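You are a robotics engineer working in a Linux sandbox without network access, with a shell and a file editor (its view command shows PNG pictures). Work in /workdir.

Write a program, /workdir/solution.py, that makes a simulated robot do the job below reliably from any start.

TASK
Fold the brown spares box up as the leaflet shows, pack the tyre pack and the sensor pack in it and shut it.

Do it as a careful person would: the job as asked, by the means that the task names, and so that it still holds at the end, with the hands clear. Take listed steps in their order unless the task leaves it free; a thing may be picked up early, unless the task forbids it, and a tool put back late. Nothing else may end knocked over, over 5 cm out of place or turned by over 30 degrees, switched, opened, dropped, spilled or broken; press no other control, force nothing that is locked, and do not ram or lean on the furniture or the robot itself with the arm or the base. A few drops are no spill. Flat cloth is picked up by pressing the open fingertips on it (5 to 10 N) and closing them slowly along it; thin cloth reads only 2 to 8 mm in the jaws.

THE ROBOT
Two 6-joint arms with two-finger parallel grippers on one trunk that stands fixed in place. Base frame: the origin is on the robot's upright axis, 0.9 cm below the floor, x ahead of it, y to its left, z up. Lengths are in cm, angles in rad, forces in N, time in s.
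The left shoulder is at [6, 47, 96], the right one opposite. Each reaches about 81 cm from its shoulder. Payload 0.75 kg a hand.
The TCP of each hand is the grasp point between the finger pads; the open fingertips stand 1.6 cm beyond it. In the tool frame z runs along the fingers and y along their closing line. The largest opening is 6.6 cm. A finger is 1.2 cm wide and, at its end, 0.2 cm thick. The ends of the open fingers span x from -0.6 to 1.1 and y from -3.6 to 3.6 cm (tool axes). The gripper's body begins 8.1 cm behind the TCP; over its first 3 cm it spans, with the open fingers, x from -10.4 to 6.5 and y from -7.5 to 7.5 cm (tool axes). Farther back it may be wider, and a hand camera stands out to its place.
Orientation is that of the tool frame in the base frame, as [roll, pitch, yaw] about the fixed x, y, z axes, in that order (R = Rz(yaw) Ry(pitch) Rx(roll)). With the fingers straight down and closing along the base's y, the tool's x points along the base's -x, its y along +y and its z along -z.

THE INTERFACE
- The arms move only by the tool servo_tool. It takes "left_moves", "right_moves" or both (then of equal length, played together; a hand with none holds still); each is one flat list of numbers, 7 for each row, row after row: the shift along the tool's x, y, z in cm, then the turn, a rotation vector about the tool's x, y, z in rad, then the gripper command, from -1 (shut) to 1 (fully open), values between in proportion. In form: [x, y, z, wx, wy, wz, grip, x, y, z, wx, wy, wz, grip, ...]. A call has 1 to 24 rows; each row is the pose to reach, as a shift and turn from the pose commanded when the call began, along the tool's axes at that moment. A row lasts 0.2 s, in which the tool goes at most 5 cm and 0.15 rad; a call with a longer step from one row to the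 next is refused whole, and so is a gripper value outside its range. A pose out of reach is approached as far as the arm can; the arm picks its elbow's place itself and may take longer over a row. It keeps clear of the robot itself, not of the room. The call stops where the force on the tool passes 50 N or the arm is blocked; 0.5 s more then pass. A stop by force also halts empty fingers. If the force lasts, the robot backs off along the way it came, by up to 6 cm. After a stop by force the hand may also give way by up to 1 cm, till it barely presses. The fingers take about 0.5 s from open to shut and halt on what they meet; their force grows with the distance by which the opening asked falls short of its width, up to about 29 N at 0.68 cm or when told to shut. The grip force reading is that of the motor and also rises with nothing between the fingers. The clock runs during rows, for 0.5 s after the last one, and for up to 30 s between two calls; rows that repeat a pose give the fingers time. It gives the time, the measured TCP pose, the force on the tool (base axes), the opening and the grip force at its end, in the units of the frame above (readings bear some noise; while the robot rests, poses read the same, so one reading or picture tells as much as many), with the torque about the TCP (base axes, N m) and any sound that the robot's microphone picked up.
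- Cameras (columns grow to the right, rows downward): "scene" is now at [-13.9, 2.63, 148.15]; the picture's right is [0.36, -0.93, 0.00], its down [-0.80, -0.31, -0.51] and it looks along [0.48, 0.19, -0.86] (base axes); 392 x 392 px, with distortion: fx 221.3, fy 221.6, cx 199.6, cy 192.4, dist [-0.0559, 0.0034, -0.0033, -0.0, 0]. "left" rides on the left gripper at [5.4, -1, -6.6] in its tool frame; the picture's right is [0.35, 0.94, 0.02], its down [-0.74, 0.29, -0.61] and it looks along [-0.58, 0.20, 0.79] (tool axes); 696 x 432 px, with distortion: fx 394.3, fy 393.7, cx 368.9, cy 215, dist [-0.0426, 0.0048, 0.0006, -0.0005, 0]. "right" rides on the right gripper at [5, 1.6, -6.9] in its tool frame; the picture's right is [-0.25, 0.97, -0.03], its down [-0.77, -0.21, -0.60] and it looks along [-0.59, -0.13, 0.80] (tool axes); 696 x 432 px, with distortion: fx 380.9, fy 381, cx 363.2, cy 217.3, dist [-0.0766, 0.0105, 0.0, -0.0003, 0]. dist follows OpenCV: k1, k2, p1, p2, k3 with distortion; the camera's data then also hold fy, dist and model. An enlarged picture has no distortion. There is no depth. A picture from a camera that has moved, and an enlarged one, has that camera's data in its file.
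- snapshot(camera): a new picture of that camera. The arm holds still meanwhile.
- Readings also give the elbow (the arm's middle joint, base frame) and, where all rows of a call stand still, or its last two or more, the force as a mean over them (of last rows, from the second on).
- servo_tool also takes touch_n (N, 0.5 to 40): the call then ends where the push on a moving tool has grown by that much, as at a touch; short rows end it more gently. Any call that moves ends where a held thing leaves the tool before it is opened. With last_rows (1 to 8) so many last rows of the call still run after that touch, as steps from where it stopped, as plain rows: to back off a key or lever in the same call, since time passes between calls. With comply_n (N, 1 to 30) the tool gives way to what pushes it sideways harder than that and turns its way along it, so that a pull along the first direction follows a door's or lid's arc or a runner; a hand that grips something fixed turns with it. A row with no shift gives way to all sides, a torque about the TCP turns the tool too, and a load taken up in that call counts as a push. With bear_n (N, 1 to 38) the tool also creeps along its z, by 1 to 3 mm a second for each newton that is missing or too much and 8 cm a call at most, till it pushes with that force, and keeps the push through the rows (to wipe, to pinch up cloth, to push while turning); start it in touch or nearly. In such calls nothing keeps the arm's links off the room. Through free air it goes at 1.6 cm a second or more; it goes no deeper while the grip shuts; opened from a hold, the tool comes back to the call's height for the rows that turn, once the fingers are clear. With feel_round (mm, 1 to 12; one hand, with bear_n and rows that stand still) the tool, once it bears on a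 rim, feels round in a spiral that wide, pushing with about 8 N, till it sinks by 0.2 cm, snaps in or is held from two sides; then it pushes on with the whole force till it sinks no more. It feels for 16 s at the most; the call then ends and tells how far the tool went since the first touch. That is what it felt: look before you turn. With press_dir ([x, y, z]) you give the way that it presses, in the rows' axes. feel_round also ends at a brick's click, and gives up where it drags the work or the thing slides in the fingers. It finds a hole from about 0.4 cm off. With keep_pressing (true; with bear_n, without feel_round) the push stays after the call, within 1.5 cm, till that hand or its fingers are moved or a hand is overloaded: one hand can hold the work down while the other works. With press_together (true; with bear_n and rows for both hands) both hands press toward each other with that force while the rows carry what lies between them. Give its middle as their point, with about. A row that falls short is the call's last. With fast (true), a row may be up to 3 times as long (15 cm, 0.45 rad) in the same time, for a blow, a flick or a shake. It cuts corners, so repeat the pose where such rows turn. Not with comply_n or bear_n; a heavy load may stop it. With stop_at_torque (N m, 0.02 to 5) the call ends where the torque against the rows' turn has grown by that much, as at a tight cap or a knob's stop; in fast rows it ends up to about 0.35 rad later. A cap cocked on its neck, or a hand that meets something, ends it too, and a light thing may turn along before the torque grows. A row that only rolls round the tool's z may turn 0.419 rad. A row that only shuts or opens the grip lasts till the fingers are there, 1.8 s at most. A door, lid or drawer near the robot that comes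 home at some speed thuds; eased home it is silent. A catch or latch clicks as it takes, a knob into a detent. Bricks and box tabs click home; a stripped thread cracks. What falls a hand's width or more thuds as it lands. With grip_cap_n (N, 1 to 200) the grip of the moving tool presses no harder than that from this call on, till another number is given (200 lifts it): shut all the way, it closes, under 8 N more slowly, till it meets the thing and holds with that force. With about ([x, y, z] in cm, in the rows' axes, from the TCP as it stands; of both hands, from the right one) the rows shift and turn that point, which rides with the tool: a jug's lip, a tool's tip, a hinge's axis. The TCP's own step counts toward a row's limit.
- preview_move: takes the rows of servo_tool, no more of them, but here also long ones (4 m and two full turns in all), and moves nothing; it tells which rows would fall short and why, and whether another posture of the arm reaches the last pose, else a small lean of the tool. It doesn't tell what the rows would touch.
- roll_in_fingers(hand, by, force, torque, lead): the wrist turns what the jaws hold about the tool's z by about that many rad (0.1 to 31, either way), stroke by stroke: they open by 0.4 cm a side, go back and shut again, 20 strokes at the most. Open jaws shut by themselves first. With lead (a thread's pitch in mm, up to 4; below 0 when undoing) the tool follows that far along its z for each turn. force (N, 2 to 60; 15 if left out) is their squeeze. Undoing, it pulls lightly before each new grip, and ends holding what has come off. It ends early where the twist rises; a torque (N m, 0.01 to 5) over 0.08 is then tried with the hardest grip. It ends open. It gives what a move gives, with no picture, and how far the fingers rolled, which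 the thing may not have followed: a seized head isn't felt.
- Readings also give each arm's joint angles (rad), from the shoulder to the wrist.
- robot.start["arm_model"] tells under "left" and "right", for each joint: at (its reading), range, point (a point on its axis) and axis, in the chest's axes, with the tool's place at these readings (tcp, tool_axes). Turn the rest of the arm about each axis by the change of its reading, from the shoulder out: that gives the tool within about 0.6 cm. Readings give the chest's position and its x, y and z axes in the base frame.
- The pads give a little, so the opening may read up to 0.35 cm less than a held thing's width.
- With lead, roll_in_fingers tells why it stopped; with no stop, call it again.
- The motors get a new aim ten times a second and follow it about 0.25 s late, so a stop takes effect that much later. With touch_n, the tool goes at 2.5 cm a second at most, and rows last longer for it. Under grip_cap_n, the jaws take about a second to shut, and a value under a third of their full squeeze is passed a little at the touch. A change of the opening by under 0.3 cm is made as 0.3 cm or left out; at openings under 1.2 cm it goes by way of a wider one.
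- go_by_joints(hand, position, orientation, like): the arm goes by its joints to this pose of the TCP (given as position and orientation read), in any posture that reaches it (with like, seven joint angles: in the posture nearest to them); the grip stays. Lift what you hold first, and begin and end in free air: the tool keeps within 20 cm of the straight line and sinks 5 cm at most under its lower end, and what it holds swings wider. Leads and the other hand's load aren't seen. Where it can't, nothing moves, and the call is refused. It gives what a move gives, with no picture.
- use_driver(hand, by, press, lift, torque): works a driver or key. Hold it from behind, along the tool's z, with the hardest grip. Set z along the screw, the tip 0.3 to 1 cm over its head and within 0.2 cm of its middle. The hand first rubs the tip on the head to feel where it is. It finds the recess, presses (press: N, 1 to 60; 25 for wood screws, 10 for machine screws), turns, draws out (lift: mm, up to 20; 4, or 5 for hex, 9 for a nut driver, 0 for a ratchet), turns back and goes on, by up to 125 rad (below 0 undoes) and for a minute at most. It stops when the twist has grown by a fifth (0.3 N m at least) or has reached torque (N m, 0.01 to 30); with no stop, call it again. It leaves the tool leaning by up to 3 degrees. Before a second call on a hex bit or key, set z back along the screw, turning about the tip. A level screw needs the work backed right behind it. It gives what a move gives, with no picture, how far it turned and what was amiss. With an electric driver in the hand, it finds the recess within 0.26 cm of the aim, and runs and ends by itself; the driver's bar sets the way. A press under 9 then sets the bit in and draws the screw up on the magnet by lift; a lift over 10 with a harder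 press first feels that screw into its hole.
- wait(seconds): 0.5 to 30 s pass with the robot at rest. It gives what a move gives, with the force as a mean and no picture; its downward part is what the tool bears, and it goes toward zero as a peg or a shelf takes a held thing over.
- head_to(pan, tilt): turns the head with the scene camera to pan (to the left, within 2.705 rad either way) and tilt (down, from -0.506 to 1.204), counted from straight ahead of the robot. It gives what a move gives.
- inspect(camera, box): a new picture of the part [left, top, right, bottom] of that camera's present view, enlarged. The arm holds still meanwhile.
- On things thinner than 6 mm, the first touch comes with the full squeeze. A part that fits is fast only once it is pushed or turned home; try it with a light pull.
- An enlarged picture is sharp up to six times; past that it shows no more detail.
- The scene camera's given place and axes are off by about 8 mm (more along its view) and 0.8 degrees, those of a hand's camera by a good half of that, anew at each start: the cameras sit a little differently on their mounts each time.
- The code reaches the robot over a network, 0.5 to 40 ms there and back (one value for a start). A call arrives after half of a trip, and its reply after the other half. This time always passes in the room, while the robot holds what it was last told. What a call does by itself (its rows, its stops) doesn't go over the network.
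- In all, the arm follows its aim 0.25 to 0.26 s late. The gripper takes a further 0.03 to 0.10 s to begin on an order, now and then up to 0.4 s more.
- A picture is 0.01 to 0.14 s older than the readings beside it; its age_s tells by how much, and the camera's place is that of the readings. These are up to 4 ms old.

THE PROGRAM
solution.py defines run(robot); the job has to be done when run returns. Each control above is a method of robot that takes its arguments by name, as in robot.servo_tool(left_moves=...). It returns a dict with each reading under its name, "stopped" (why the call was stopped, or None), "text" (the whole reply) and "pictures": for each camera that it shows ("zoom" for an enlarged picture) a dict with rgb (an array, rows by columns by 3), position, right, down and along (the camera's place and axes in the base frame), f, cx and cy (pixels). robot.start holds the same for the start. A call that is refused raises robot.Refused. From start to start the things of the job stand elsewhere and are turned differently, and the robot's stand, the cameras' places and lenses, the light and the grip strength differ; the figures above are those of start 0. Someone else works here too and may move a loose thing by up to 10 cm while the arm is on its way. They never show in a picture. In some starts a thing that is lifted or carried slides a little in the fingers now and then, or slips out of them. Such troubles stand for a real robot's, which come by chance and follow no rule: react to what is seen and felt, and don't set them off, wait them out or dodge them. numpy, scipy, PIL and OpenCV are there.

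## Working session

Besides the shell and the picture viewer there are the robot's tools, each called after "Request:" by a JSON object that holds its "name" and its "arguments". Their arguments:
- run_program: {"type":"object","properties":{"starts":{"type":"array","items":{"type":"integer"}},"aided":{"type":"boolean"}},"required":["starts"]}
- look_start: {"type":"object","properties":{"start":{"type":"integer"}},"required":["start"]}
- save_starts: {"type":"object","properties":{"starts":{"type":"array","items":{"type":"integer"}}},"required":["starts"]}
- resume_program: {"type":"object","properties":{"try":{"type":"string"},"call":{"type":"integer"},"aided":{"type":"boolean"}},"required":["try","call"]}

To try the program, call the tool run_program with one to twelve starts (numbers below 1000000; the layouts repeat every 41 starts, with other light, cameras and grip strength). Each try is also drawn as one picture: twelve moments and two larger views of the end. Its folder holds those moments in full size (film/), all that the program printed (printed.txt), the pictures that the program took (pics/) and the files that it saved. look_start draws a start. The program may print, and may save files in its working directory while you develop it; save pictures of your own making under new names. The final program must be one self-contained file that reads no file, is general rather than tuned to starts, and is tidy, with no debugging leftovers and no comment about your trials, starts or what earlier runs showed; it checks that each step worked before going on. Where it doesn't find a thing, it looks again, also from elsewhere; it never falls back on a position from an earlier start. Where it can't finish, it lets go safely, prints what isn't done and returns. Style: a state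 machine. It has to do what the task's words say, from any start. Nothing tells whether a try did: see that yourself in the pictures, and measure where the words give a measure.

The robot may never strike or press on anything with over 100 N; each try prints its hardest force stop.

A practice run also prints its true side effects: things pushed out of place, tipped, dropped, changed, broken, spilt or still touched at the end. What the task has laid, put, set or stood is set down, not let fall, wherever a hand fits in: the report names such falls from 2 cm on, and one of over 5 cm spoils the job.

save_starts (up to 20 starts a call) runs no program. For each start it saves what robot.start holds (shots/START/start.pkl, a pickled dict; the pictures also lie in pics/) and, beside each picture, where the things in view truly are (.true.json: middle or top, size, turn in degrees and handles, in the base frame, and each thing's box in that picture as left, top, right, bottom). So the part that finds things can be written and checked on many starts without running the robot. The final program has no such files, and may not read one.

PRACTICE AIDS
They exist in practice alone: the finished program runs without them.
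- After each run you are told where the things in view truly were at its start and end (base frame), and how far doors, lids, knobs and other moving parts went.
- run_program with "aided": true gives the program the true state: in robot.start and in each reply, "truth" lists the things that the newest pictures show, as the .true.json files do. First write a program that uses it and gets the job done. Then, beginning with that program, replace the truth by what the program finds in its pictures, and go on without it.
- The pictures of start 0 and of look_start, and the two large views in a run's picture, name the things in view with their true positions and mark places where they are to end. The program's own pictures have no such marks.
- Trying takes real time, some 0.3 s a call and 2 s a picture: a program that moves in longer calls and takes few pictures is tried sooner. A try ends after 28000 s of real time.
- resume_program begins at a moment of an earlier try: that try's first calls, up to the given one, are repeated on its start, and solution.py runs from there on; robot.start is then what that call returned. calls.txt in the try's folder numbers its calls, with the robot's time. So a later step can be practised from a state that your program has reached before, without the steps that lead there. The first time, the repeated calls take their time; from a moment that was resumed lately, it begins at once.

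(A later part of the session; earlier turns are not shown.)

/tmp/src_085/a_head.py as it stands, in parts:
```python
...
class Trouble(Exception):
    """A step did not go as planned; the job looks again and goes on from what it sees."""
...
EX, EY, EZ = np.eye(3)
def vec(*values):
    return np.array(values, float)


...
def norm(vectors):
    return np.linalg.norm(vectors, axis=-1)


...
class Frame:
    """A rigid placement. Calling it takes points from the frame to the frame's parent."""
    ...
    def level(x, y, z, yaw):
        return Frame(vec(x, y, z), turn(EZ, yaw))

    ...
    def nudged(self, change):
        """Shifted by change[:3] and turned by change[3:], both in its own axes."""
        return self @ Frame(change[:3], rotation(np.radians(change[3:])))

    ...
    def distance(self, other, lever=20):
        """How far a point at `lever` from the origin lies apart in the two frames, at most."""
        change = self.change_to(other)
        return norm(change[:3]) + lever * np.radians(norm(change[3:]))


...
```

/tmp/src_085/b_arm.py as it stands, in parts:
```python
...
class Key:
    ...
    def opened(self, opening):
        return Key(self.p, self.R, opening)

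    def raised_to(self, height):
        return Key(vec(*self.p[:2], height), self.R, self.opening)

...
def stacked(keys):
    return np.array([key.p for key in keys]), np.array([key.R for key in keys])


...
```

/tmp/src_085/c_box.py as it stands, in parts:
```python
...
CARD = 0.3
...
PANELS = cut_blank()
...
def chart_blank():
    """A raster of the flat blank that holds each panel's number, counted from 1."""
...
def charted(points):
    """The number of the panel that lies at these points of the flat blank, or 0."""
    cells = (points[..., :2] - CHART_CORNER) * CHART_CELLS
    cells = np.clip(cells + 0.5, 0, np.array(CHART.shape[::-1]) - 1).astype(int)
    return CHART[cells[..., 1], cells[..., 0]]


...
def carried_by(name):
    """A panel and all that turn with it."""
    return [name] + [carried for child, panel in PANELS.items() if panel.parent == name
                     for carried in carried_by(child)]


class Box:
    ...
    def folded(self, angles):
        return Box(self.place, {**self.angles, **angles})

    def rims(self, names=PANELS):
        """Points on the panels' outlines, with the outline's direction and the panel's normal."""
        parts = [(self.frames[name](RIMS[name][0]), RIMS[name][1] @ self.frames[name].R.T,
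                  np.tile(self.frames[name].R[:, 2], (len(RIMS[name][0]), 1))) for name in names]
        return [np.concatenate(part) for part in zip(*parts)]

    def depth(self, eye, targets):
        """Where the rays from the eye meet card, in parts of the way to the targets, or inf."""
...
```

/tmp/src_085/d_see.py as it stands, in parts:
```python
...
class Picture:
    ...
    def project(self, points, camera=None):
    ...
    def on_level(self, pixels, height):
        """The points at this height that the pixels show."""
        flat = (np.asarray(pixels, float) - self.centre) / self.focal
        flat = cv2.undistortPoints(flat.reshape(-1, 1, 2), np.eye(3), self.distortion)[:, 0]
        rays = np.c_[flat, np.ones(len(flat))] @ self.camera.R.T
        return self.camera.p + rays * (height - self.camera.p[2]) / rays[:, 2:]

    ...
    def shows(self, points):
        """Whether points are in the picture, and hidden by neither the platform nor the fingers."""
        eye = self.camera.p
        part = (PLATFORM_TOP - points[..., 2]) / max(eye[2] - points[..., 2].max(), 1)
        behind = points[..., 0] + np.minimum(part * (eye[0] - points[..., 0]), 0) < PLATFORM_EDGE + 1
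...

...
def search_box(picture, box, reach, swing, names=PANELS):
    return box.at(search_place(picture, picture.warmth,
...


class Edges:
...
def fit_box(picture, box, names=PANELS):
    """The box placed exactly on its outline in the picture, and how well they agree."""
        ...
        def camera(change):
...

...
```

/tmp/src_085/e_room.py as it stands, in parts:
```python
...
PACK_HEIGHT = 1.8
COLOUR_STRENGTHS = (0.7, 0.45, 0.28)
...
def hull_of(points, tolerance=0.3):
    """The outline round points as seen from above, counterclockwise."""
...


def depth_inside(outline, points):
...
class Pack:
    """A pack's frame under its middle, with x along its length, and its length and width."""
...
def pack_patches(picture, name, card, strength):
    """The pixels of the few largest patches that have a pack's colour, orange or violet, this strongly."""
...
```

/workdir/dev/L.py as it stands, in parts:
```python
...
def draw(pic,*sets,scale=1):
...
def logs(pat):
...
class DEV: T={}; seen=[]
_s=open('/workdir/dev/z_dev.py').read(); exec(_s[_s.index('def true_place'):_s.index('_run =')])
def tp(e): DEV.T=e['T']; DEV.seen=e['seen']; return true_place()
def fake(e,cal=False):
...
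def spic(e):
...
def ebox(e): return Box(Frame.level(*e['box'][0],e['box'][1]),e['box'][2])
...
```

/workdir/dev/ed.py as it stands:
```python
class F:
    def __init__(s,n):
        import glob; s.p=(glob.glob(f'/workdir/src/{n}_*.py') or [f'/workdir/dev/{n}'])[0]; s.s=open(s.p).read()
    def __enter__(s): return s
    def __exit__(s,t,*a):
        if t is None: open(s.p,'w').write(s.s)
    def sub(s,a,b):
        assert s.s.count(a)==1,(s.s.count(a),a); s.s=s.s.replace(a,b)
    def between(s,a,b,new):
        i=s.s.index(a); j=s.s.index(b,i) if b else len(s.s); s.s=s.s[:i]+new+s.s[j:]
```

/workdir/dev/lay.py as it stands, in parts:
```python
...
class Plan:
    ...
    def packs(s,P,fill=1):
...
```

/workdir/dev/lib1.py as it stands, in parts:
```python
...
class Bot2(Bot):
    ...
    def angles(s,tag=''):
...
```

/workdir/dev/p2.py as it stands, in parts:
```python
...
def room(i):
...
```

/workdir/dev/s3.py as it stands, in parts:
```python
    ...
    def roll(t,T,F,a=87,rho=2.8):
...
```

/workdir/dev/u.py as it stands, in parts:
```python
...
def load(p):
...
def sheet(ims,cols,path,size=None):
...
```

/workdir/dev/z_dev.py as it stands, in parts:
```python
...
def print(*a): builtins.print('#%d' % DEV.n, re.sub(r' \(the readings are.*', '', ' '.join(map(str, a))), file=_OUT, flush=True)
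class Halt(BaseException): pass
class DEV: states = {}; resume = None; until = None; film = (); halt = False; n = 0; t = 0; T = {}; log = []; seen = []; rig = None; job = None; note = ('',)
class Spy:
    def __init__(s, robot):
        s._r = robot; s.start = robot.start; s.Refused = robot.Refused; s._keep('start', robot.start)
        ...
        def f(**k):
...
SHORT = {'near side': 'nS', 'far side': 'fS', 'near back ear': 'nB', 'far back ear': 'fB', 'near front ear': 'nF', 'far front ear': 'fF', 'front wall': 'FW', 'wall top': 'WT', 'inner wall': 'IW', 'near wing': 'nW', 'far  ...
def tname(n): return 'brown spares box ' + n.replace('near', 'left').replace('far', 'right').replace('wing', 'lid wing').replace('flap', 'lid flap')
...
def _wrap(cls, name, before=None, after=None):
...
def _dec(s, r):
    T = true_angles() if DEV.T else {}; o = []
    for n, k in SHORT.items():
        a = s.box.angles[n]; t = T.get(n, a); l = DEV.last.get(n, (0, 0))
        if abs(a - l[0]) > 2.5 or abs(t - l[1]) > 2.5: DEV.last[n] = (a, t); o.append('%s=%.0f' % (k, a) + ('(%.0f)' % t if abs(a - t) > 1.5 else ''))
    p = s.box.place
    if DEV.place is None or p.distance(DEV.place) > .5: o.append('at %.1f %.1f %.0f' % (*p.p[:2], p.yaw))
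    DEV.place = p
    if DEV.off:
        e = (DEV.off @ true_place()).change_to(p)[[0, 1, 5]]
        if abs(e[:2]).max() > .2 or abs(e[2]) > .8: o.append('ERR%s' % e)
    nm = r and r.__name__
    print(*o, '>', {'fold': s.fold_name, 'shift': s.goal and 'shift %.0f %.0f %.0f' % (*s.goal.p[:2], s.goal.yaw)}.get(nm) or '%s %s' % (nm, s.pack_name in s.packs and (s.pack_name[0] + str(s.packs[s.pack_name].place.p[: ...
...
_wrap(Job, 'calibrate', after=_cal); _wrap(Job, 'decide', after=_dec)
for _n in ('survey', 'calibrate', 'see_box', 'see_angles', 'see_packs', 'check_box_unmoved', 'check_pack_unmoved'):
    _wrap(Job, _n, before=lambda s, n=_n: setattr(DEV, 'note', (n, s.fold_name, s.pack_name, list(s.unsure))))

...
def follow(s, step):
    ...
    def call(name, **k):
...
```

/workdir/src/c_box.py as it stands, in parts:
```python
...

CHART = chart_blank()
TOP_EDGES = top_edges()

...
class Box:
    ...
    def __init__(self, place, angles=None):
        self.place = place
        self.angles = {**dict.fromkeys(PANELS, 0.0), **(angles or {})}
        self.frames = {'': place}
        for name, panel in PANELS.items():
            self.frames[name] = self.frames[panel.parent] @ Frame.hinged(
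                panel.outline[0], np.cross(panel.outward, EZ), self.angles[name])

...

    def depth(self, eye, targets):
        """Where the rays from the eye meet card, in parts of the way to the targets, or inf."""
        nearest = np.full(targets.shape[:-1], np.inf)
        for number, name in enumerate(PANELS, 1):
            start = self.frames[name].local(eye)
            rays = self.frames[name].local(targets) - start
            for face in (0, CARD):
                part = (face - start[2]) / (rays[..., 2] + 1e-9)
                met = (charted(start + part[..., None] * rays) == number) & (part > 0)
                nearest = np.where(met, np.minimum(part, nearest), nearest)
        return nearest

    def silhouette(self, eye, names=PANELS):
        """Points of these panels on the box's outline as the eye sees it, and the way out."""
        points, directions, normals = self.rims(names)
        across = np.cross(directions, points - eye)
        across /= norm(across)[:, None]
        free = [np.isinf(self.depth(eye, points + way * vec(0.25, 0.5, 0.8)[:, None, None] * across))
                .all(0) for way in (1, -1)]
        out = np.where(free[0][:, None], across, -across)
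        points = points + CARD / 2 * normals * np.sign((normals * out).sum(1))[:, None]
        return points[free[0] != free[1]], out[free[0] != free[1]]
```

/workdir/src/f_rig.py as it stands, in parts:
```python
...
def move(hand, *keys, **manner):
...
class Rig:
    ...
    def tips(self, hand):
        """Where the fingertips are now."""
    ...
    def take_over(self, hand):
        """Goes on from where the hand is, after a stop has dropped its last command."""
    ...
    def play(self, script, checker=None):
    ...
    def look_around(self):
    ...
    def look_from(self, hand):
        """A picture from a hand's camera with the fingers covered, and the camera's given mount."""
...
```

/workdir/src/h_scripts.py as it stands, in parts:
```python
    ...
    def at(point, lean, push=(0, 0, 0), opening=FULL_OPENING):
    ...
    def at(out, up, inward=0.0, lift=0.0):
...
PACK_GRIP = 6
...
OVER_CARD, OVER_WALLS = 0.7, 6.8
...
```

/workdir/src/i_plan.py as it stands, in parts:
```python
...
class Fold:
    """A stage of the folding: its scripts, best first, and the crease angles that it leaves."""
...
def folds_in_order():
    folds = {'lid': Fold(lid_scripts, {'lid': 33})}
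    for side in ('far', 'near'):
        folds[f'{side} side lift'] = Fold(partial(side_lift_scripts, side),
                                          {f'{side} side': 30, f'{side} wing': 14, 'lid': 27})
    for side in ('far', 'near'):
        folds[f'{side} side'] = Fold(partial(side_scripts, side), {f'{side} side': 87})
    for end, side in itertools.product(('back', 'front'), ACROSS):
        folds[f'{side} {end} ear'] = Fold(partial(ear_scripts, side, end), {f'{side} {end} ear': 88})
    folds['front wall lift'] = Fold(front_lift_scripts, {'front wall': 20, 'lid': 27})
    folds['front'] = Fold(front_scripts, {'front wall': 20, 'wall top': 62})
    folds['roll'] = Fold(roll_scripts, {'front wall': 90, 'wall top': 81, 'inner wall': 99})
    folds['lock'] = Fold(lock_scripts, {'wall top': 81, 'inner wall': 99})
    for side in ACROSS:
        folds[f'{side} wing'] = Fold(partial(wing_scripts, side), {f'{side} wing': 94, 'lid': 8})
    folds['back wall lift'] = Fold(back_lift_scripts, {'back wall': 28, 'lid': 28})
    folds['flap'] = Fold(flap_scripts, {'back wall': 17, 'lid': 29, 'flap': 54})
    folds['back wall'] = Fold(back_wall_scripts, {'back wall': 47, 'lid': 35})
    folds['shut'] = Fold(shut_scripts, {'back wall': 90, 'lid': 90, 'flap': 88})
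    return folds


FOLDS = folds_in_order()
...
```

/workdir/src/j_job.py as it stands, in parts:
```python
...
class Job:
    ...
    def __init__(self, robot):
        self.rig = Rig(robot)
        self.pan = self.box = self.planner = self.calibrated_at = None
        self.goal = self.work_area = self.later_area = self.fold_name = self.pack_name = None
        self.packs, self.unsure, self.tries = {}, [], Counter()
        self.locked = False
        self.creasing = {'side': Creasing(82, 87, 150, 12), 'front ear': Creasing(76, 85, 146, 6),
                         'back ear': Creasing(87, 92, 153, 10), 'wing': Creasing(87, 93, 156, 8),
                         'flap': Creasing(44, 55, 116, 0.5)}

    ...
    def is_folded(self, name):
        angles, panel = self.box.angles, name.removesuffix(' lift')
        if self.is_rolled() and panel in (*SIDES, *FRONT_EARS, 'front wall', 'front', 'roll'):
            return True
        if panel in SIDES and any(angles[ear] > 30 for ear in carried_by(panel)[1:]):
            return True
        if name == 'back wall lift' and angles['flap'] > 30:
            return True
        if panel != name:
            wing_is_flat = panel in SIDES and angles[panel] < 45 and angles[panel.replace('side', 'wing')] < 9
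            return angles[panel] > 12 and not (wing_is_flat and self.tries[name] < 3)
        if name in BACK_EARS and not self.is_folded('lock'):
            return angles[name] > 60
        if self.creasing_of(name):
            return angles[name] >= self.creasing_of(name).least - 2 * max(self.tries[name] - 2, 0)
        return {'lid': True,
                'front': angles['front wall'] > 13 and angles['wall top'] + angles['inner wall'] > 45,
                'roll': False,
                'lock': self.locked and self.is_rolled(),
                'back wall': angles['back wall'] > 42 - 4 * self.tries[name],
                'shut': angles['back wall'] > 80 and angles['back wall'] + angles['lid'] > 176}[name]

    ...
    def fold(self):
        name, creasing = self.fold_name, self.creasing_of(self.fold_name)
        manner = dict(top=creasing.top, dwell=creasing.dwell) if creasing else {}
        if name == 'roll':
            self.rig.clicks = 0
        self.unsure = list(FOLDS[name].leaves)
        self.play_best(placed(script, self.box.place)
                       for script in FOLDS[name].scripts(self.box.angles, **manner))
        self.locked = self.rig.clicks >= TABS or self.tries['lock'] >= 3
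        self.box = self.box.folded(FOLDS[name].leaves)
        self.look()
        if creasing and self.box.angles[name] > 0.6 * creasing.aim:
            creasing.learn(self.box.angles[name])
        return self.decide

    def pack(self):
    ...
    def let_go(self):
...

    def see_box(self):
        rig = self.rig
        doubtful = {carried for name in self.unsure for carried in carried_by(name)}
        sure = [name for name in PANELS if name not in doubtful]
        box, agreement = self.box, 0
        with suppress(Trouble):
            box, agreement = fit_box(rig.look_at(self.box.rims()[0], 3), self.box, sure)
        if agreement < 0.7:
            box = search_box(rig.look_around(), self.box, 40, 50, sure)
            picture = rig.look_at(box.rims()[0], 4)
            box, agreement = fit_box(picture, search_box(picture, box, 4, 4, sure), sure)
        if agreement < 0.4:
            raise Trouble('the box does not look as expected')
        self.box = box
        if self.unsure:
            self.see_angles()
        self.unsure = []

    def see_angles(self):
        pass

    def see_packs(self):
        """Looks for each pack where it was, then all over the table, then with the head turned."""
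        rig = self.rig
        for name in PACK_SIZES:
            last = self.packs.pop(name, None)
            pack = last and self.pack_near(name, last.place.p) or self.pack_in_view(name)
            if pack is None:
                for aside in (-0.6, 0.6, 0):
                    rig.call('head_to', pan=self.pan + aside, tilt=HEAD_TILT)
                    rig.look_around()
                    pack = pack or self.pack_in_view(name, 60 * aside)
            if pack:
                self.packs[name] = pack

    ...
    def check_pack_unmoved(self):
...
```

```bash
cd /workdir/dev && sed -i 's/wl=.3;/wl=.1;/' a2.py && python3 a4.py "K.lim=7;K.both=False" && python3 a4.py "K.lim=9;K.fail=True"
```

```text
13 start1 near wing nW=-7(1) [2160.]
26 start11 front WT=59(45) IW=-0(9) [1918.]
33 start11 flap FL=65(56) [2376.]
45 start3 near side lift nW=6(14) [1938.]
61 start3 shut FL=66(88) [3089.]
73 start4 roll WT=79(60) IW=33(55) [2198.]
74 start4 roll WT=79(58) IW=34(57) [2212.]
93 start53 front wall lift nW=7(16) [1778.]
113 start7 front WT=58(46) IW=-1(9) [1940.]
126 start8 near side lift nW=9(17) [1966.]
154 start9 roll WT=24(58) IW=88(56) [2040.]
155 start9 roll WT=38(57) IW=77(58) [2193.]
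156 start9 roll WT=28(56) IW=86(59) [2211.]
BW_:-0.3±0.6 FL_:+0.0±1.6 FL^:-0.6±6.7 FW_:-0.2±3.0 FW^:+0.5±1.2 IW_:+0.0±1.4 IW^:-0.7±2.8 LID_:+0.7±2.5 WT_:-0.0±1.4 WT^:-0.3±10.2 fB_:+0.0±1.3 fB^:+0.8±0.8 fF_:+0.0±0.8 fF^:+0.0±3.0 fW_:+1.1±1.3 fW^:+0.7±1.4 nB_:+2.9±1.2 nB^:+0.0±1.1 nF_:+0.0±2.4 nF^:+0.0±2.0 nS_:-0.3±5.9 nS^:-0.8±1.4 nW_:-3.0±3.3 nW^:+0.7±0.8 101s
53 start3 front WT=10(0) [1809. 1815.]
BW_:-0.1±0.9 FL_:+0.0±1.5 FL^:+0.0±4.5 FW_:-0.2±3.0 FW^:+0.2±0.7 IW_:+0.0±1.5 IW^:-0.7±0.7 LID_:+0.1±2.3 WT_:+0.0±1.7 WT^:+0.0±1.5 fB_:+0.0±3.2 fB^:+0.7±0.0 fF_:+0.0±1.5 fF^:+0.0±0.7 fW_:+0.8±0.8 fW^:+0.8±1.5 nB_:+1.5±1.2 nB^:+0.7±0.7 nF_:+0.0±1.5 nF^:+0.0±0.7 nS_:-0.3±5.3 nS^:-0.7±0.8 nW_:-3.0±3.2 nW^:+0.7±0.7 146s
```

```bash
cd /workdir && sed -n 60,140p src/e_room.py; cat src/g_calib.py
```

```text
def find_table(picture, height):
    """The outline of the green top, counterclockwise, as far as it is in view."""
    grid = level_grid((12, 90), (-80, 95), height, 0.5)
    redness = cv2.medianBlur(picture.read(picture.redness, picture.project(grid)), 5)
    seen = picture.shows(grid)
    middle = seen & (abs(grid[..., 0] - 45) < 18) & (abs(grid[..., 1] - 15) < 48)
    green = seen & (redness < np.percentile(redness[middle], 20) + 0.11)
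    green = cv2.morphologyEx(green.astype(np.uint8), cv2.MORPH_OPEN, disc(2))
    _, blobs = cv2.connectedComponents(green)
    return hull_of(grid[(green > 0) & np.isin(blobs, blobs[middle])], 1.0)


def find_room(picture, blank):
    height = blank.place.p[2]
    table = find_table(picture, height)
    picture.cover(blank.rims()[0], 2)
    return Room(height, table, find_leaflet(picture, height))


@dataclass(frozen=True)
class Pack:
    """A pack's frame under its middle, with x along its length, and its length and width."""
    place: Frame
    size: np.ndarray

    def corners(self):
        signs = np.array(list(itertools.product((-0.5, 0.5), (-0.5, 0.5), (0, 1))))
        return self.place(signs * (*self.size, PACK_HEIGHT))


def card_colour(picture, blank):
    """The redness and blueness of the card, as this picture's camera would see it without glare."""
    points = blank.place(level_grid((-7, 8), (-18, 30), CARD, 1))
    pixels = picture.project(points)
    redness, blueness = (np.median(picture.read(image, pixels)[picture.shows(points)])
                         for image in (picture.redness, picture.blueness))
    return max(redness, 0.12), min(blueness, -0.22)


def pack_patches(picture, name, card, strength):
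    """The pixels of the few largest patches that have a pack's colour, orange or violet, this strongly."""
    redness, blueness = picture.redness - card[0], picture.blueness - card[1]
    if name == 'tyre pack':
        mask = np.minimum(redness - blueness, 5 * redness) > strength
    else:
        mask = np.minimum(blueness, blueness + redness) > 0.3 + strength / 3
    mask = cv2.morphologyEx(mask.astype(np.uint8), cv2.MORPH_OPEN, np.ones((2, 2)), anchor=(0, 0))
    mask = np.roll(mask, (1, 1), (0, 1))
    patches = cv2.connectedComponents(cv2.dilate(mask, disc(6)))[1] * mask
    return [np.argwhere(patches == patch)[:, ::-1].astype(np.float32)
            for patch in 1 + np.argsort(-np.bincount(patches.ravel())[1:])[:3]]


def fit_pack(picture, patch, name, height):
    """The misfit of the pack whose outline fits best round a patch of pixels, and that pack."""
    ways = np.stack([cosd(np.arange(0, 360, 7.5)), sind(np.arange(0, 360, 7.5))])
    reach, usual = (patch @ ways).max(0) + 1, vec(*PACK_SIZES[name])
    cut_short = ~picture.shows(picture.on_level(patch[(patch @ ways).argmax(0)], height + 1))
    middle = picture.on_level(patch, height + PACK_HEIGHT).mean(0)
    scale = norm(middle - picture.camera.p) / picture.focal[0]

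    def pack_of(values):
        return Pack(Frame.level(values[0], values[1], height, values[2]), values[3:])

    def misses(values):
        beyond = (picture.project(pack_of(values).corners()) @ ways).max(0) - reach
        return np.r_[scale * np.where(cut_short, np.minimum(beyond, 0), beyond), 0.4 * (values[3:] - usual)]

    fit = min((least_squares(misses, vec(*middle[:2], yaw, *usual), x_scale=(1, 1, 15, 1, 1))
               for yaw in range(0, 180, 45)), key=lambda fit: fit.cost)
    return fit.cost + 10 * (abs(fit.x[3:] - usual).max() > 1.8 or cut_short.mean() > 0.7), pack_of(fit.x)


# ---------------------------------------------------------------- calibration on the flat blank

VIEWS_PER_HAND = 10
ERROR_SPREAD = vec(1.5, 1.5, 1.5, 3, 3, 3, 0.4, 0.4, 0.6, 0.5, 0.5, 0.5)
POSE_SCATTER = vec(0.04, 0.04, 0.04, 0.1, 0.1, 0.1)


@dataclass
class Sighting:
    """A hand's camera as the blank shows it to stand, in the box frame, at the read joints."""
    hand: str
    joints: np.ndarray
    mount: Frame
    camera: Frame
    weight: np.ndarray


def viewpoints(hand, mount, place, room):
    """Safe poses that show the blank and tell the most about the arm's errors, as a short tour."""
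    options = []
    for along, aside, tilt, roll, distance in itertools.product(
            (-14, -7, 0, 10, 22), (-35, -15, 0, 35), (5, 28, 50, 65), range(-150, 151, 50), (21, 28)):
        target = place(vec(0, along, 0))
        R = attitude(bearing(target - shoulder(hand)) + aside, tilt) @ turn(EZ, roll)
        gaze = R @ mount.R[:, 2]
        eye = target - distance * gaze
        key = Key(eye + R @ (FINGERTIP - mount.p), R)
        hull = np.r_[key.p + HAND_HULL @ R.T, [key.p]]
        if (gaze[2] < -0.62 and hull[:, 2].min() > room.height + 8 and key.p[0] > 24
                and room.off_leaflet(hull).min() > 6 and room.hand_margin(hand, *stacked([key])) > 2
                and posture_margins(hand, *stacked([key]))[0] > 2.5):
            joints = solve_arm(hand, key.p, R)[0]
            _, points, axes = links(hand, joints)
            by_joint = np.r_[np.radians(np.cross(axes, eye - points)).T, axes.T]
            effect = np.c_[by_joint, np.kron(np.eye(2), R @ mount.R), np.eye(6)[:, [0, 1, 2, 5]]]
            options.append((key, joints, effect / POSE_SCATTER[:, None]))
    if len(options) < VIEWS_PER_HAND:
        raise Trouble(f'the {hand} hand cannot look at the blank')
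    known, chosen = np.diag(np.r_[ERROR_SPREAD, 3, 3, 3, 3] ** -2.0), []
    for _ in range(VIEWS_PER_HAND):
        gains = np.linalg.slogdet([known + effect.T @ effect for *_, effect in options])[1]
        chosen.append(options.pop(gains.argmax()))
        known = known + chosen[-1][2].T @ chosen[-1][2]
    return [key for key, joints, _ in sorted(chosen, key=lambda option: option[1][5])]


def sight_blank(rig, hand, box):
    picture, mount = rig.look_from(hand)
    information = locate_camera(picture, box)
    rig.card_colours[hand] = card_colour(picture, box)
    spread = 4 * np.linalg.inv(information) + np.diag(POSE_SCATTER ** 2)
    return Sighting(hand, rig.arms[hand].read_joints, mount, box.place.inverse() @ picture.camera,
                    np.linalg.cholesky(np.linalg.inv(spread)).T)


def adjust(sightings, place):
    """The arms' errors and the blank's place that explain the sightings, and each one's misfit."""
    def unpack(values):
        return (dict(zip(SIDE, values[4:].reshape(2, 12))),
                place.nudged(vec(*values[:3], 0, 0, values[3])))

    def misses(values):
        errors, blank = unpack(values)
        return np.array([s.weight @ (blank @ s.camera).change_to(
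            (links(s.hand, s.joints + np.radians(errors[s.hand][:6]))[0] @ s.mount)
            .nudged(errors[s.hand][6:])) for s in sightings])

    spread = np.r_[5, 5, 5, 5, ERROR_SPREAD, ERROR_SPREAD]
    fit = least_squares(lambda values: np.r_[misses(values).ravel(), values / spread], np.zeros(28))
    return *unpack(fit.x), np.sqrt((misses(fit.x) ** 2).mean(1))


def calibrate_arms(rig, box):
    """Finds the errors of the arms' joints and cameras, and gives the blank's true place."""
    sightings = []
    for hand in SIDE:
        rig.play([Fly(hand, parked(hand)), move(hand, parked(hand).opened(FULL_OPENING))])
        for key in viewpoints(hand, rig.look_from(hand)[1], box.place, rig.room):
            try:
                rig.fly(hand, key)
                rig.call('wait', seconds=0.5)
                sightings.append(sight_blank(rig, hand, box))
            except Trouble as trouble:
                print(f'one view is left out: {trouble}')
        rig.park()
    while min(sum(s.hand == hand for s in sightings) for hand in SIDE) >= 6:
        errors, place, misfits = adjust(sightings, box.place)
        if misfits.max() < 2.5:
            for hand, arm in rig.arms.items():
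                arm.zero_errors, arm.camera_error = np.radians(errors[hand][:6]), errors[hand][6:]
            return box.at(place)
        del sightings[misfits.argmax()]
    raise Trouble('the views of the blank disagree')
```

```bash
cd /workdir && python3 - <<'EOF'
import sys; sys.path.insert(0,'dev')
from ed import F
with F('c') as f:
    f.sub('''CHART = chart_blank()
''','''def outline_strokes(spacing=0.8):
    """Short strokes round the panels, with each one's panel and whether it runs along the crease."""
    strokes = []
    for number, panel in list(enumerate(PANELS.values()))[1:]:
        for side, (a, b) in enumerate(zip(np.roll(panel.outline, 1, 0), panel.outline)):
            points = np.linspace(a, b, int(norm(b - a) / spacing) + 2)
            strokes += [(ends, number, side == 0) for ends in zip(points, points[1:])]
    return map(np.array, zip(*strokes))


CHART = chart_blank()
STROKES, STROKE_PANELS, STROKE_ON_CREASE = outline_strokes()
CORNERS = np.array([np.resize(panel.outline[:, None] + np.outer((-0.5, 0.5), CARD * EZ), (24, 3))
                    for panel in PANELS.values()])
''')
    f.between('    def depth(self','    def silhouette','''    def depth(self, eye, targets, layers=(0, CARD)):
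        """Where the rays from the eye meet card, in parts of the way to the targets, or inf."""
        origins, turns = stacked(self.frames.values())
        starts, rays = (eye - origins)[:, None] @ turns, (targets.reshape(-1, 3) - eye) @ turns
        parts = (vec(*layers)[:, None, None] - starts[..., 2]) / (rays[..., 2] + 1e-9)
        met = charted(starts + parts[..., None] * rays) == np.arange(1, len(PANELS) + 1)[:, None]
        return np.where(met & (parts > 0), parts, np.inf).min((0, 1)).reshape(targets.shape[:-1])

''')
    f.sub('''        self.frames = {'': place}
        for name, panel in PANELS.items():
            self.frames[name] = self.frames[panel.parent] @''','''        self.frames = {}
        for name, panel in PANELS.items():
            self.frames[name] = self.frames.get(panel.parent, place) @''')
with F('d') as f:
    f.s=f.s.rstrip('\n')+'''


# ---------------------------------------------------------------- measuring the creases

IN_LINE = {'back wall': 'lid', 'lid': 'flap', 'front wall': 'wall top'}
FINER_STEPS = {'back wall': 0.4, 'lid': 0.5, 'front wall': 0.7}
SMALL_SHIFTS = np.diag((0.08, 0.08, 0, 0, 0, 0.3))[[0, 1, 5]]


class Likeness:
    """Rates a box by how well its area and its visible edges and creases match a picture."""

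    def __init__(self, picture, card, in_view, blur):
        def slope(image):
            return np.stack(np.gradient(image), -1)

        def blurred(image, width):
            return cv2.GaussianBlur(image.astype(np.float32), (0, 0), width)

        warmth = blurred(picture.warmth, 0.8)
        table, rise = np.percentile(warmth[in_view], 30), slope(warmth)
        like_card = np.clip(4 * (warmth - table) / (card[0] - 0.35 * card[1] - table) - 2, -1, 1)
        inward = rise / (norm(rise)[..., None] + 0.02)
        # Summed over an area, this gives the drop in warmth across the area's outline.
        enclosed = -np.gradient(inward[..., 0], axis=0) - np.gradient(inward[..., 1], axis=1)
        edge = blurred(norm(slope(picture.light)) + norm(rise), 1)
        edge = np.maximum(edge - np.median(edge), 0)
        self.picture = picture
        self.worth = np.concatenate([blurred(in_view * image, blur).ravel() for image in (
            enclosed + 0.03 * like_card, 0.1 * (edge / (edge + 0.03) - 0.3))])

    def __call__(self, box):
        def drawn(points):
            return np.round(16 * self.picture.project(points)).astype(np.int32)

        origins, turns = stacked(box.frames.values())
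        turns = np.swapaxes(turns, 1, 2)
        area, lines = drawing = np.zeros((2, *self.picture.light.shape), np.uint8)
        for corners in drawn(origins[:, None] + CORNERS @ turns):
            cv2.fillConvexPoly(area, cv2.convexHull(corners), 1, shift=4)
        strokes = origins[STROKE_PANELS, None] + STROKES @ turns[STROKE_PANELS]
        strokes = strokes[~STROKE_ON_CREASE | (abs(vec(*box.angles.values())) > 25)[STROKE_PANELS]]
        strokes = strokes[box.depth(self.picture.camera.p, strokes.mean(1), [CARD / 2]) > 0.996]
        cv2.polylines(lines, drawn(strokes), False, 1, 3, shift=4)
        return self.worth @ drawing.ravel()


def ways_to_vary(names):
    """Functions that change a box by some steps: in its place, in one crease, or in two in a line."""
    def shifted(way, box, steps):
        return box.at(box.place.nudged(steps * way))

    def bent(rates, box, steps):
        return box.folded({name: np.clip(box.angles[name] + steps * rate, -40, 150)
                           for name, rate in rates.items()})

    bends = [{name: FINER_STEPS.get(name, 1)} for name in names]
    bends += [{name: 1, IN_LINE[name]: -1.15} for name in names if IN_LINE.get(name) in names]
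    return [partial(bent, rates) for rates in bends] + [partial(shifted, way) for way in SMALL_SHIFTS]


def fit_creases(picture, card, box, expected):
    """The box as the picture shows it, after work that should have left the expected angles.

    Creases that were folded before may have crept a little; those that lie flat are left alone.
    """
    def climb(box, guess, likeness, names, steps):
        def rating(box):
            return likeness(box) - sum(
                (2 if name in expected else 10) * np.log1p(((box.angles[name] - guess.angles[name]) / 6) ** 2)
                for name in loose)

        best = rating(box)
        for vary in 2 * ways_to_vary(names):
            others = [vary(box, way * step) for step in steps for way in (1, -1)]
            best, box = max([(best, box), *zip(map(rating, others), others)], key=lambda fit: fit[0])
        return best, box, guess

    loose = [name for name in PANELS if name in expected or box.angles[name] > 20]
    pixels = np.argwhere(np.ones(picture.light.shape))[:, ::-1]
    in_view = picture.shows(picture.on_level(pixels, box.place.p[2]).reshape(picture.rgb.shape))
    rough, fair, fine = (Likeness(picture, card, in_view, blur) for blur in (3, 2, 0.8))
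    fits = []
    for guess in [box, box.folded(expected)] if expected else [box]:
        start = climb(guess, guess, rough, [name for name in loose if name in expected], range(6, 49, 6))[1]
        fits.append(climb(start, guess, fair, loose, (3, 7, 12, 20)))
    return climb(*max(fits, key=lambda fit: fit[0])[1:], fine, loose, (0.7, 1.5, 3))[1]


'''
with F('i') as f:
    f.sub("Fold(partial(side_scripts, side), {f'{side} side': 87})","Fold(partial(side_scripts, side),\n                                     {f'{side} side': 87, f'{side} back ear': -5, f'{side} front ear': -5})")
with F('j') as f:
    f.between('    def see_box(self):','    def see_packs(','''    def see_box(self):
        """Finds the box by the panels that the last work left alone, then measures its creases."""
        rig, box, agreement = self.rig, self.box, 0
        doubtful = {carried for name in self.expected for carried in carried_by(name)}
        sure = [name for name in PANELS if name not in doubtful]

        def look_at(box):
            return rig.look_at(np.r_[box.rims()[0], box.folded(self.expected).rims()[0]], 3)

        picture, likely = look_at(box), box.folded(self.expected)
        with suppress(Trouble):
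            likely, agreement = fit_box(picture, likely, sure)
        if agreement < 0.7:
            likely = search_box(rig.look_around(), likely, 40, 50, sure)
            picture = look_at(box.at(likely.place))
            likely = fit_box(picture, search_box(picture, likely, 4, 4, sure), sure)[0]
        box = fit_creases(picture, rig.card_colours['scene'], box.at(likely.place), self.expected)
        box, agreement = fit_box(picture, box)
        if agreement < 0.5:
            raise Trouble('the box does not look as expected')
        self.box, self.expected = box, {}

''')
    f.sub("self.packs, self.unsure, self.tries = {}, [], Counter()","self.packs, self.expected, self.tries = {}, {}, Counter()")
    f.sub("        self.unsure = list(FOLDS[name].leaves)\n","        self.expected = FOLDS[name].leaves\n")
    f.sub("        self.box = self.box.folded(FOLDS[name].leaves)\n","")
    f.sub("'wing')] < 9","'wing')] < 6")
with F('z_dev.py') as f:
    f.sub("'see_angles', ",""); f.sub("list(s.unsure)","dict(s.expected)")
EOF
cat > dev/a4.py <<'EOF'
import os; os.environ['OMP_NUM_THREADS']='1'; os.environ['OPENBLAS_NUM_THREADS']='1'
from L import *
cv2.setNumThreads(1)
class K: every=1; fail=False; lim=7; noise=0
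D=pickle.load(open('/tmp/angles.pkl','rb'))
exec(' '.join(sys.argv[1:]))
def one(i):
    d=D[i]; e=d['e']; prev=D[i-1] if i and D[i-1]['run']==d['run'] else None
    g=ebox(e); before=g.folded(prev['true'] if prev else dict.fromkeys(PANELS,0)); rng=np.random.default_rng(i)
    ex={n:a+K.noise*rng.uniform(-1,1) for n,a in FOLDS[e['note'][1]].leaves.items()}
    if K.fail:
        if not prev: return i,{},[1,0,0]
        before=before.at(ebox(prev['e']).place); d=prev
    p=spic(d['whole']); b=fit_creases(p,e['cc']['scene'],before,ex); b2,ag=fit_box(p,b); ref=fit_box(p,before.folded(d['true']))[0].place
    return i,{n:(b.angles[n],d['true'][n]) for n in d['fresh']},[ag,b.place.distance(ref),b2.place.distance(ref)]
if __name__=='__main__':
    from multiprocessing import Pool
    t=time.time(); E={}; S=[]
    for i,r,sc in Pool(2).map(one,range(0,len(D),K.every)):
        bad=['%s=%.0f(%.0f)'%(SHORT[n],a,t_) for n,(a,t_) in r.items() if abs(a-t_)>K.lim]; S.append(sc)
        if bad or sc[0]<.75 or sc[2]>.3: print(i,D[i]['run'][4:],D[i]['e']['note'][1],*bad,np.round(sc,2))
        for n,(a,t_) in r.items(): E.setdefault((SHORT[n],int(t_>45)),[]).append(a-t_)
    print(' '.join('%s%s:%+.1f±%.1f'%(k[0],'_^'[k[1]],np.median(v),np.percentile(abs(v-np.median(v)),90)) for k,v in sorted(E.items())),'%.0fs'%(time.time()-t),np.percentile(S,(5,50,95),axis=0).T.tolist().__repr__()[:0],np.percentile(S,(5,50,95),axis=0).T.ravel())
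EOF
cd dev; python3 a4.py "K.noise=20;K.lim=9"
```

```text
2 start1 near side lift [0.97 0.33 0.3 ]
18 start11 near side lift [0.88 0.54 0.48]
26 start11 front WT=57(45) [0.86 0.15 0.1 ]
27 start11 roll WT=94(80) IW=84(100) [0.88 0.09 0.08]
33 start11 flap FL=71(56) [0.94 0.16 0.05]
35 start11 shut FL=105(90) [0.91 0.09 0.09]
38 start13 near side lift [0.97 0.39 0.46]
45 start3 near side lift [0.91 0.42 0.55]
54 start3 roll WT=95(80) IW=83(100) [0.92 0.08 0.11]
61 start3 shut [0.84 0.56 0.54]
64 start4 near side lift [0.9  0.52 0.54]
73 start4 roll WT=99(60) IW=7(55) [0.9  0.11 0.06]
75 start4 roll WT=72(83) IW=106(96) [0.93 0.15 0.05]
78 start4 near back ear [0.86 0.5  0.36]
95 start53 roll WT=90(80) IW=88(99) [0.9  0.05 0.09]
101 start53 back wall [0.94 0.4  0.33]
102 start53 shut FL=101(87) [0.83 0.16 0.16]
105 start7 near side lift [0.94 0.31 0.31]
113 start7 front WT=57(46) [0.93 0.14 0.09]
123 start7 shut FL=78(88) [0.98 0.15 0.12]
126 start8 near side lift [0.94 0.41 0.4 ]
135 start8 roll WT=64(84) IW=114(96) [0.94 0.13 0.01]
140 start8 flap [0.9  0.02 0.31]
142 start8 shut [0.85 0.55 0.46]
145 start9 near side lift [0.96 0.4  0.37]
154 start9 roll WT=107(58) IW=0(56) [0.9  0.11 0.04]
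BW_:+0.0±0.4 FL_:+0.0±0.2 FL^:+2.1±12.1 FW_:+0.0±2.1 FW^:+0.2±0.7 IW_:+0.0±0.0 IW^:-0.7±9.9 LID_:+0.2±2.2 WT_:+0.0±0.0 WT^:-0.6±11.3 fB_:+0.0±2.2 fB^:+0.8±0.1 fF_:+0.0±2.4 fF^:+0.0±3.0 fW_:+0.0±0.4 fW^:+0.7±1.6 nB_:+0.0±0.9 nB^:+0.7±1.4 nF_:+0.0±0.7 nF^:+0.0±3.0 nS_:-0.4±5.2 nS^:-0.7±1.4 nW_:+0.0±1.3 nW^:+0.7±0.8 141s  [0.85 0.93 0.98 0.02 0.11 0.4  0.02 0.08 0.36]
```

```bash
cd /workdir/dev && cat > a5.py <<'EOF'
from L import *
ims=[]
for run,L in logs('092'):
    o=[]
    for e in L:
        if e['note'][0]=='check_pack_unmoved' and e['cam']=='right':
            name=e['note'][2]; p,yaw,size=e['note'][3]; pack=Pack(Frame.level(*p,yaw),size)
            rig=fake(e,True); pic=rig.look_from('right')[0]
            patches = pack_patches(pic, name, e['cc']['right'], COLOUR_STRENGTHS[1])
            spots = [pic.on_level(patch, pack.place.p[2] + PACK_HEIGHT) for patch in patches]
            v=np.percentile(depth_inside(hull_of(pack.corners()), np.concatenate(spots)), (5,20)) if spots else None
            hull=cv2.convexHull(pic.project(pack.corners()).astype(np.float32))[:,0]; sc=norm(pack.place.p-pic.camera.p)/pic.focal[0]
            w=np.percentile(depth_inside(hull,np.concatenate(patches)),(2,10))*sc if spots else None
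            o.append('%s %s%s n%d'%(name[0],v,w,sum(map(len,patches)))); ims.append(draw(pic,pack.corners()))
    print(run[4:],*o)
sheet(ims[::5][:9],3,'/tmp/a.png',(464,288))
EOF
python3 a5.py
```

```text
start0 t [-5.34 -4.33][-6.43 -5.71] n19246
start1 s [-0.16  0.  ][-0.14  0.01] n11720 t [-0.    0.11][-0.05  0.03] n11238
start10 t [0.03 0.14][-0.01  0.07] n8664 s [-0.1   0.06][-7.24 -0.01] n6805
start11 t [-0.07  0.07][-0.13 -0.02] n11506 s [-0.27 -0.02][-0.05  0.04] n18058 t [-0.07  0.1 ][-0.14 -0.01] n15811 s [-0.44 -0.17][-0.19 -0.03] n18804
start13 t [-0.    0.13][-0.05  0.04] n3794 s [-0.06  0.05][-6.54 -0.01] n8342
start2 t [-0.19 -0.  ][-0.29 -0.15] n9130 s [-0.53 -0.12][-0.02  0.06] n12850 t [-0.11  0.04][-0.15 -0.04] n10769 t [-0.15  0.05][-0.19 -0.07] n11936 t [-4.27 -0.21][-2.1  -1.12] n9993
start3 t [-0.19 -0.  ][-0.27 -0.14] n9317 t [-0.36 -0.19][-0.47 -0.34] n8254 s [0.01 0.11][-0.04  0.04] n7895
start4 s [-0.13  0.03][-0.21 -0.06] n9022 t [-0.2  -0.03][-0.29 -0.17] n7885 t [-0.08  0.08][-0.16 -0.02] n11428 s [-0.26 -0.06][-0.37 -0.19] n9727
start53 t [-0.01  0.13][-0.08  0.05] n9248 s [-0.28  0.  ][-0.08  0.01] n10607 t [0.01 0.18][-0.03  0.08] n7421 s [-0.07  0.1 ][-0.06  0.07] n9273
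start7 t [-0.08  0.09][-6.88  0.  ] n9626 s [-0.17  0.01][-0.12  0.  ] n10040 t [-0.13  0.05][-0.16 -0.04] n10410 s [-0.18  0.02][-10.23  -0.05] n10306
start8 t [-0.08  0.09][-0.14 -0.02] n8784 s [-0.21 -0.  ][-0.09  0.04] n10449 s [-0.23 -0.01][-0.06  0.06] n10804 t [-0.13  0.08][-0.21 -0.06] n10494 t [-0.15  0.07][-0.24 -0.07] n11593 s [-0.3   0.01][-0.05  0.07] n10506
start9 s [-0.38 -0.01][-0.06  0.06] n13555 t [-0.09  0.12][-0.17 -0.01] n14574 t [-0.21  0.04][-0.31 -0.14] n14907Traceback (most recent call last):
  File "/workdir/dev/a5.py", line 16, in <module>
    sheet(ims[::5][:9],3,'/tmp/a.png',(464,288))
    ~~~~~^^^^^^^^^^^^^^^^^^^^^^^^^^^^^^^^^^^^^^^
  File "/workdir/dev/u.py", line 22, in sheet
    if size: ims=[i.resize((int(i.width*size/i.height),size),Image.LANCZOS) for i in ims]
                                ~~~~~~~~~~~~^~~~~~~~~
TypeError: unsupported operand type(s) for /: 'tuple' and 'int'
```

View /tmp/a.png

```text
The path /tmp/a.png does not exist. Please provide a valid path.
```

```bash
cd /workdir && python3 - <<'EOF'
import sys; sys.path.insert(0,'dev')
from ed import F
with F('j') as f:
    f.between('    def check_pack_unmoved(self):','    def check_pack_held','''    def check_pack_unmoved(self):
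        picture, pack = self.rig.look_from('right')[0], self.packs[self.pack_name]
        patches = pack_patches(picture, self.pack_name, self.rig.card_colours['right'], COLOUR_STRENGTHS[1])
        outline = hull_of(picture.project(pack.corners()))
        scale = norm(pack.place.p - picture.camera.p) / picture.focal[0]
        if not patches or scale * np.percentile(depth_inside(outline, np.concatenate(patches)), 10) < -0.8:
            raise Trouble(f'the {self.pack_name} has moved')

''')
    f.sub('''    def let_go(self):
''','''    def let_go(self):
        with suppress(Trouble):
            self.put_pack_back()
''')
    f.sub('''    def tie_scene_to(''','''    def holds_pack(self):
        return abs(self.rig.tips('right').opening - self.packs[self.pack_name].size[1]) < 1

    def put_pack_back(self):
        """Sets a pack that is still in the fingers down where it was taken."""
        rig, taken_at, self.taken_at = self.rig, self.taken_at, None
        if taken_at:
            rig.call('wait', seconds=1.5)
            if self.holds_pack():
                way = [key.raised_to(rig.room.height + OVER_WALLS + 1).opened(0)
                       for key in (rig.start_afresh('right'), taken_at)]
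                rig.follow(move('right', *way, taken_at, grip=PACK_GRIP))

    def carry(self, script):
        self.rig.play(script, self)
        self.taken_at = None

    def tie_scene_to(''')
    f.sub('''        if abs(self.rig.tips('right').opening - self.packs[self.pack_name].size[1]) > 1:
            raise Trouble(f'the {self.pack_name} is not in the fingers')
''','''        if not self.holds_pack():
            raise Trouble(f'the {self.pack_name} is not in the fingers')
        self.taken_at = self.rig.arms['right'].key
''')
    f.sub("self.goal = self.work_area = self.later_area = self.fold_name = self.pack_name = None","self.goal = self.work_area = self.later_area = self.fold_name = self.pack_name = self.taken_at = None")
    f.sub('''    def carry(self, script):
        self.rig.play(script, self)
        self.taken_at = None

''','')
    f.sub('''    def play_best(self, *choices):''','''    def play(self, script):
        self.rig.play(script, self)
        self.taken_at = None

    def play_best(self, *choices):''')
    f.sub("return self.rig.play(script, self)","return self.play(script)")
    f.sub("        self.rig.play(script, self)\n        self.packs[self","        self.play(script)\n        self.packs[self")
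with F('f') as f:
    f.sub('''    def rows_for(self''','''    def start_afresh(self, hand):
        """Forgets where the hand was meant to be, and gives where it is."""
        self.arms[hand].key = None
        self.take_over(hand)
        return self.arms[hand].key

    def rows_for(self''')
    f.sub('''        self.arms[hand].key = None
        self.take_over(hand)
        now = self.arms[hand].key
''','''        now = self.start_afresh(hand)
''')
EOF
cat > dev/x2.py <<'EOF'

def _more(s,r):
    DEV.note=('extra',); b=s.box
    for n in DEV.ex:
        if tname(n) not in DEV.seen and 'ear' not in n or n==s.fold_name: s.rig.look_at(b.frames[n](PANELS[n].outline),5)
_wrap(Job,'see_box',before=lambda s:setattr(DEV,'ex',list(s.expected)),after=_more)
EOF
sed -i "s/if abs(a - t) > 1.5 else/if abs(a - t) > 3.5 else/; s/if abs(a - l\[0\]) > 2.5 or abs(t - l\[1\]) > 2.5/if abs(a - l[0]) > 4 or abs(t - l[1]) > 4/; s/abs(e\[:2\]).max() > .2 or abs(e\[2\]) > .8/abs(e[:2]).max() > .35 or abs(e[2]) > 1/" dev/z_dev.py
dev/rs - - "DEV.until=lambda s:s.tries[s.fold_name]>3" x2.py
```

```text
(no output)
```

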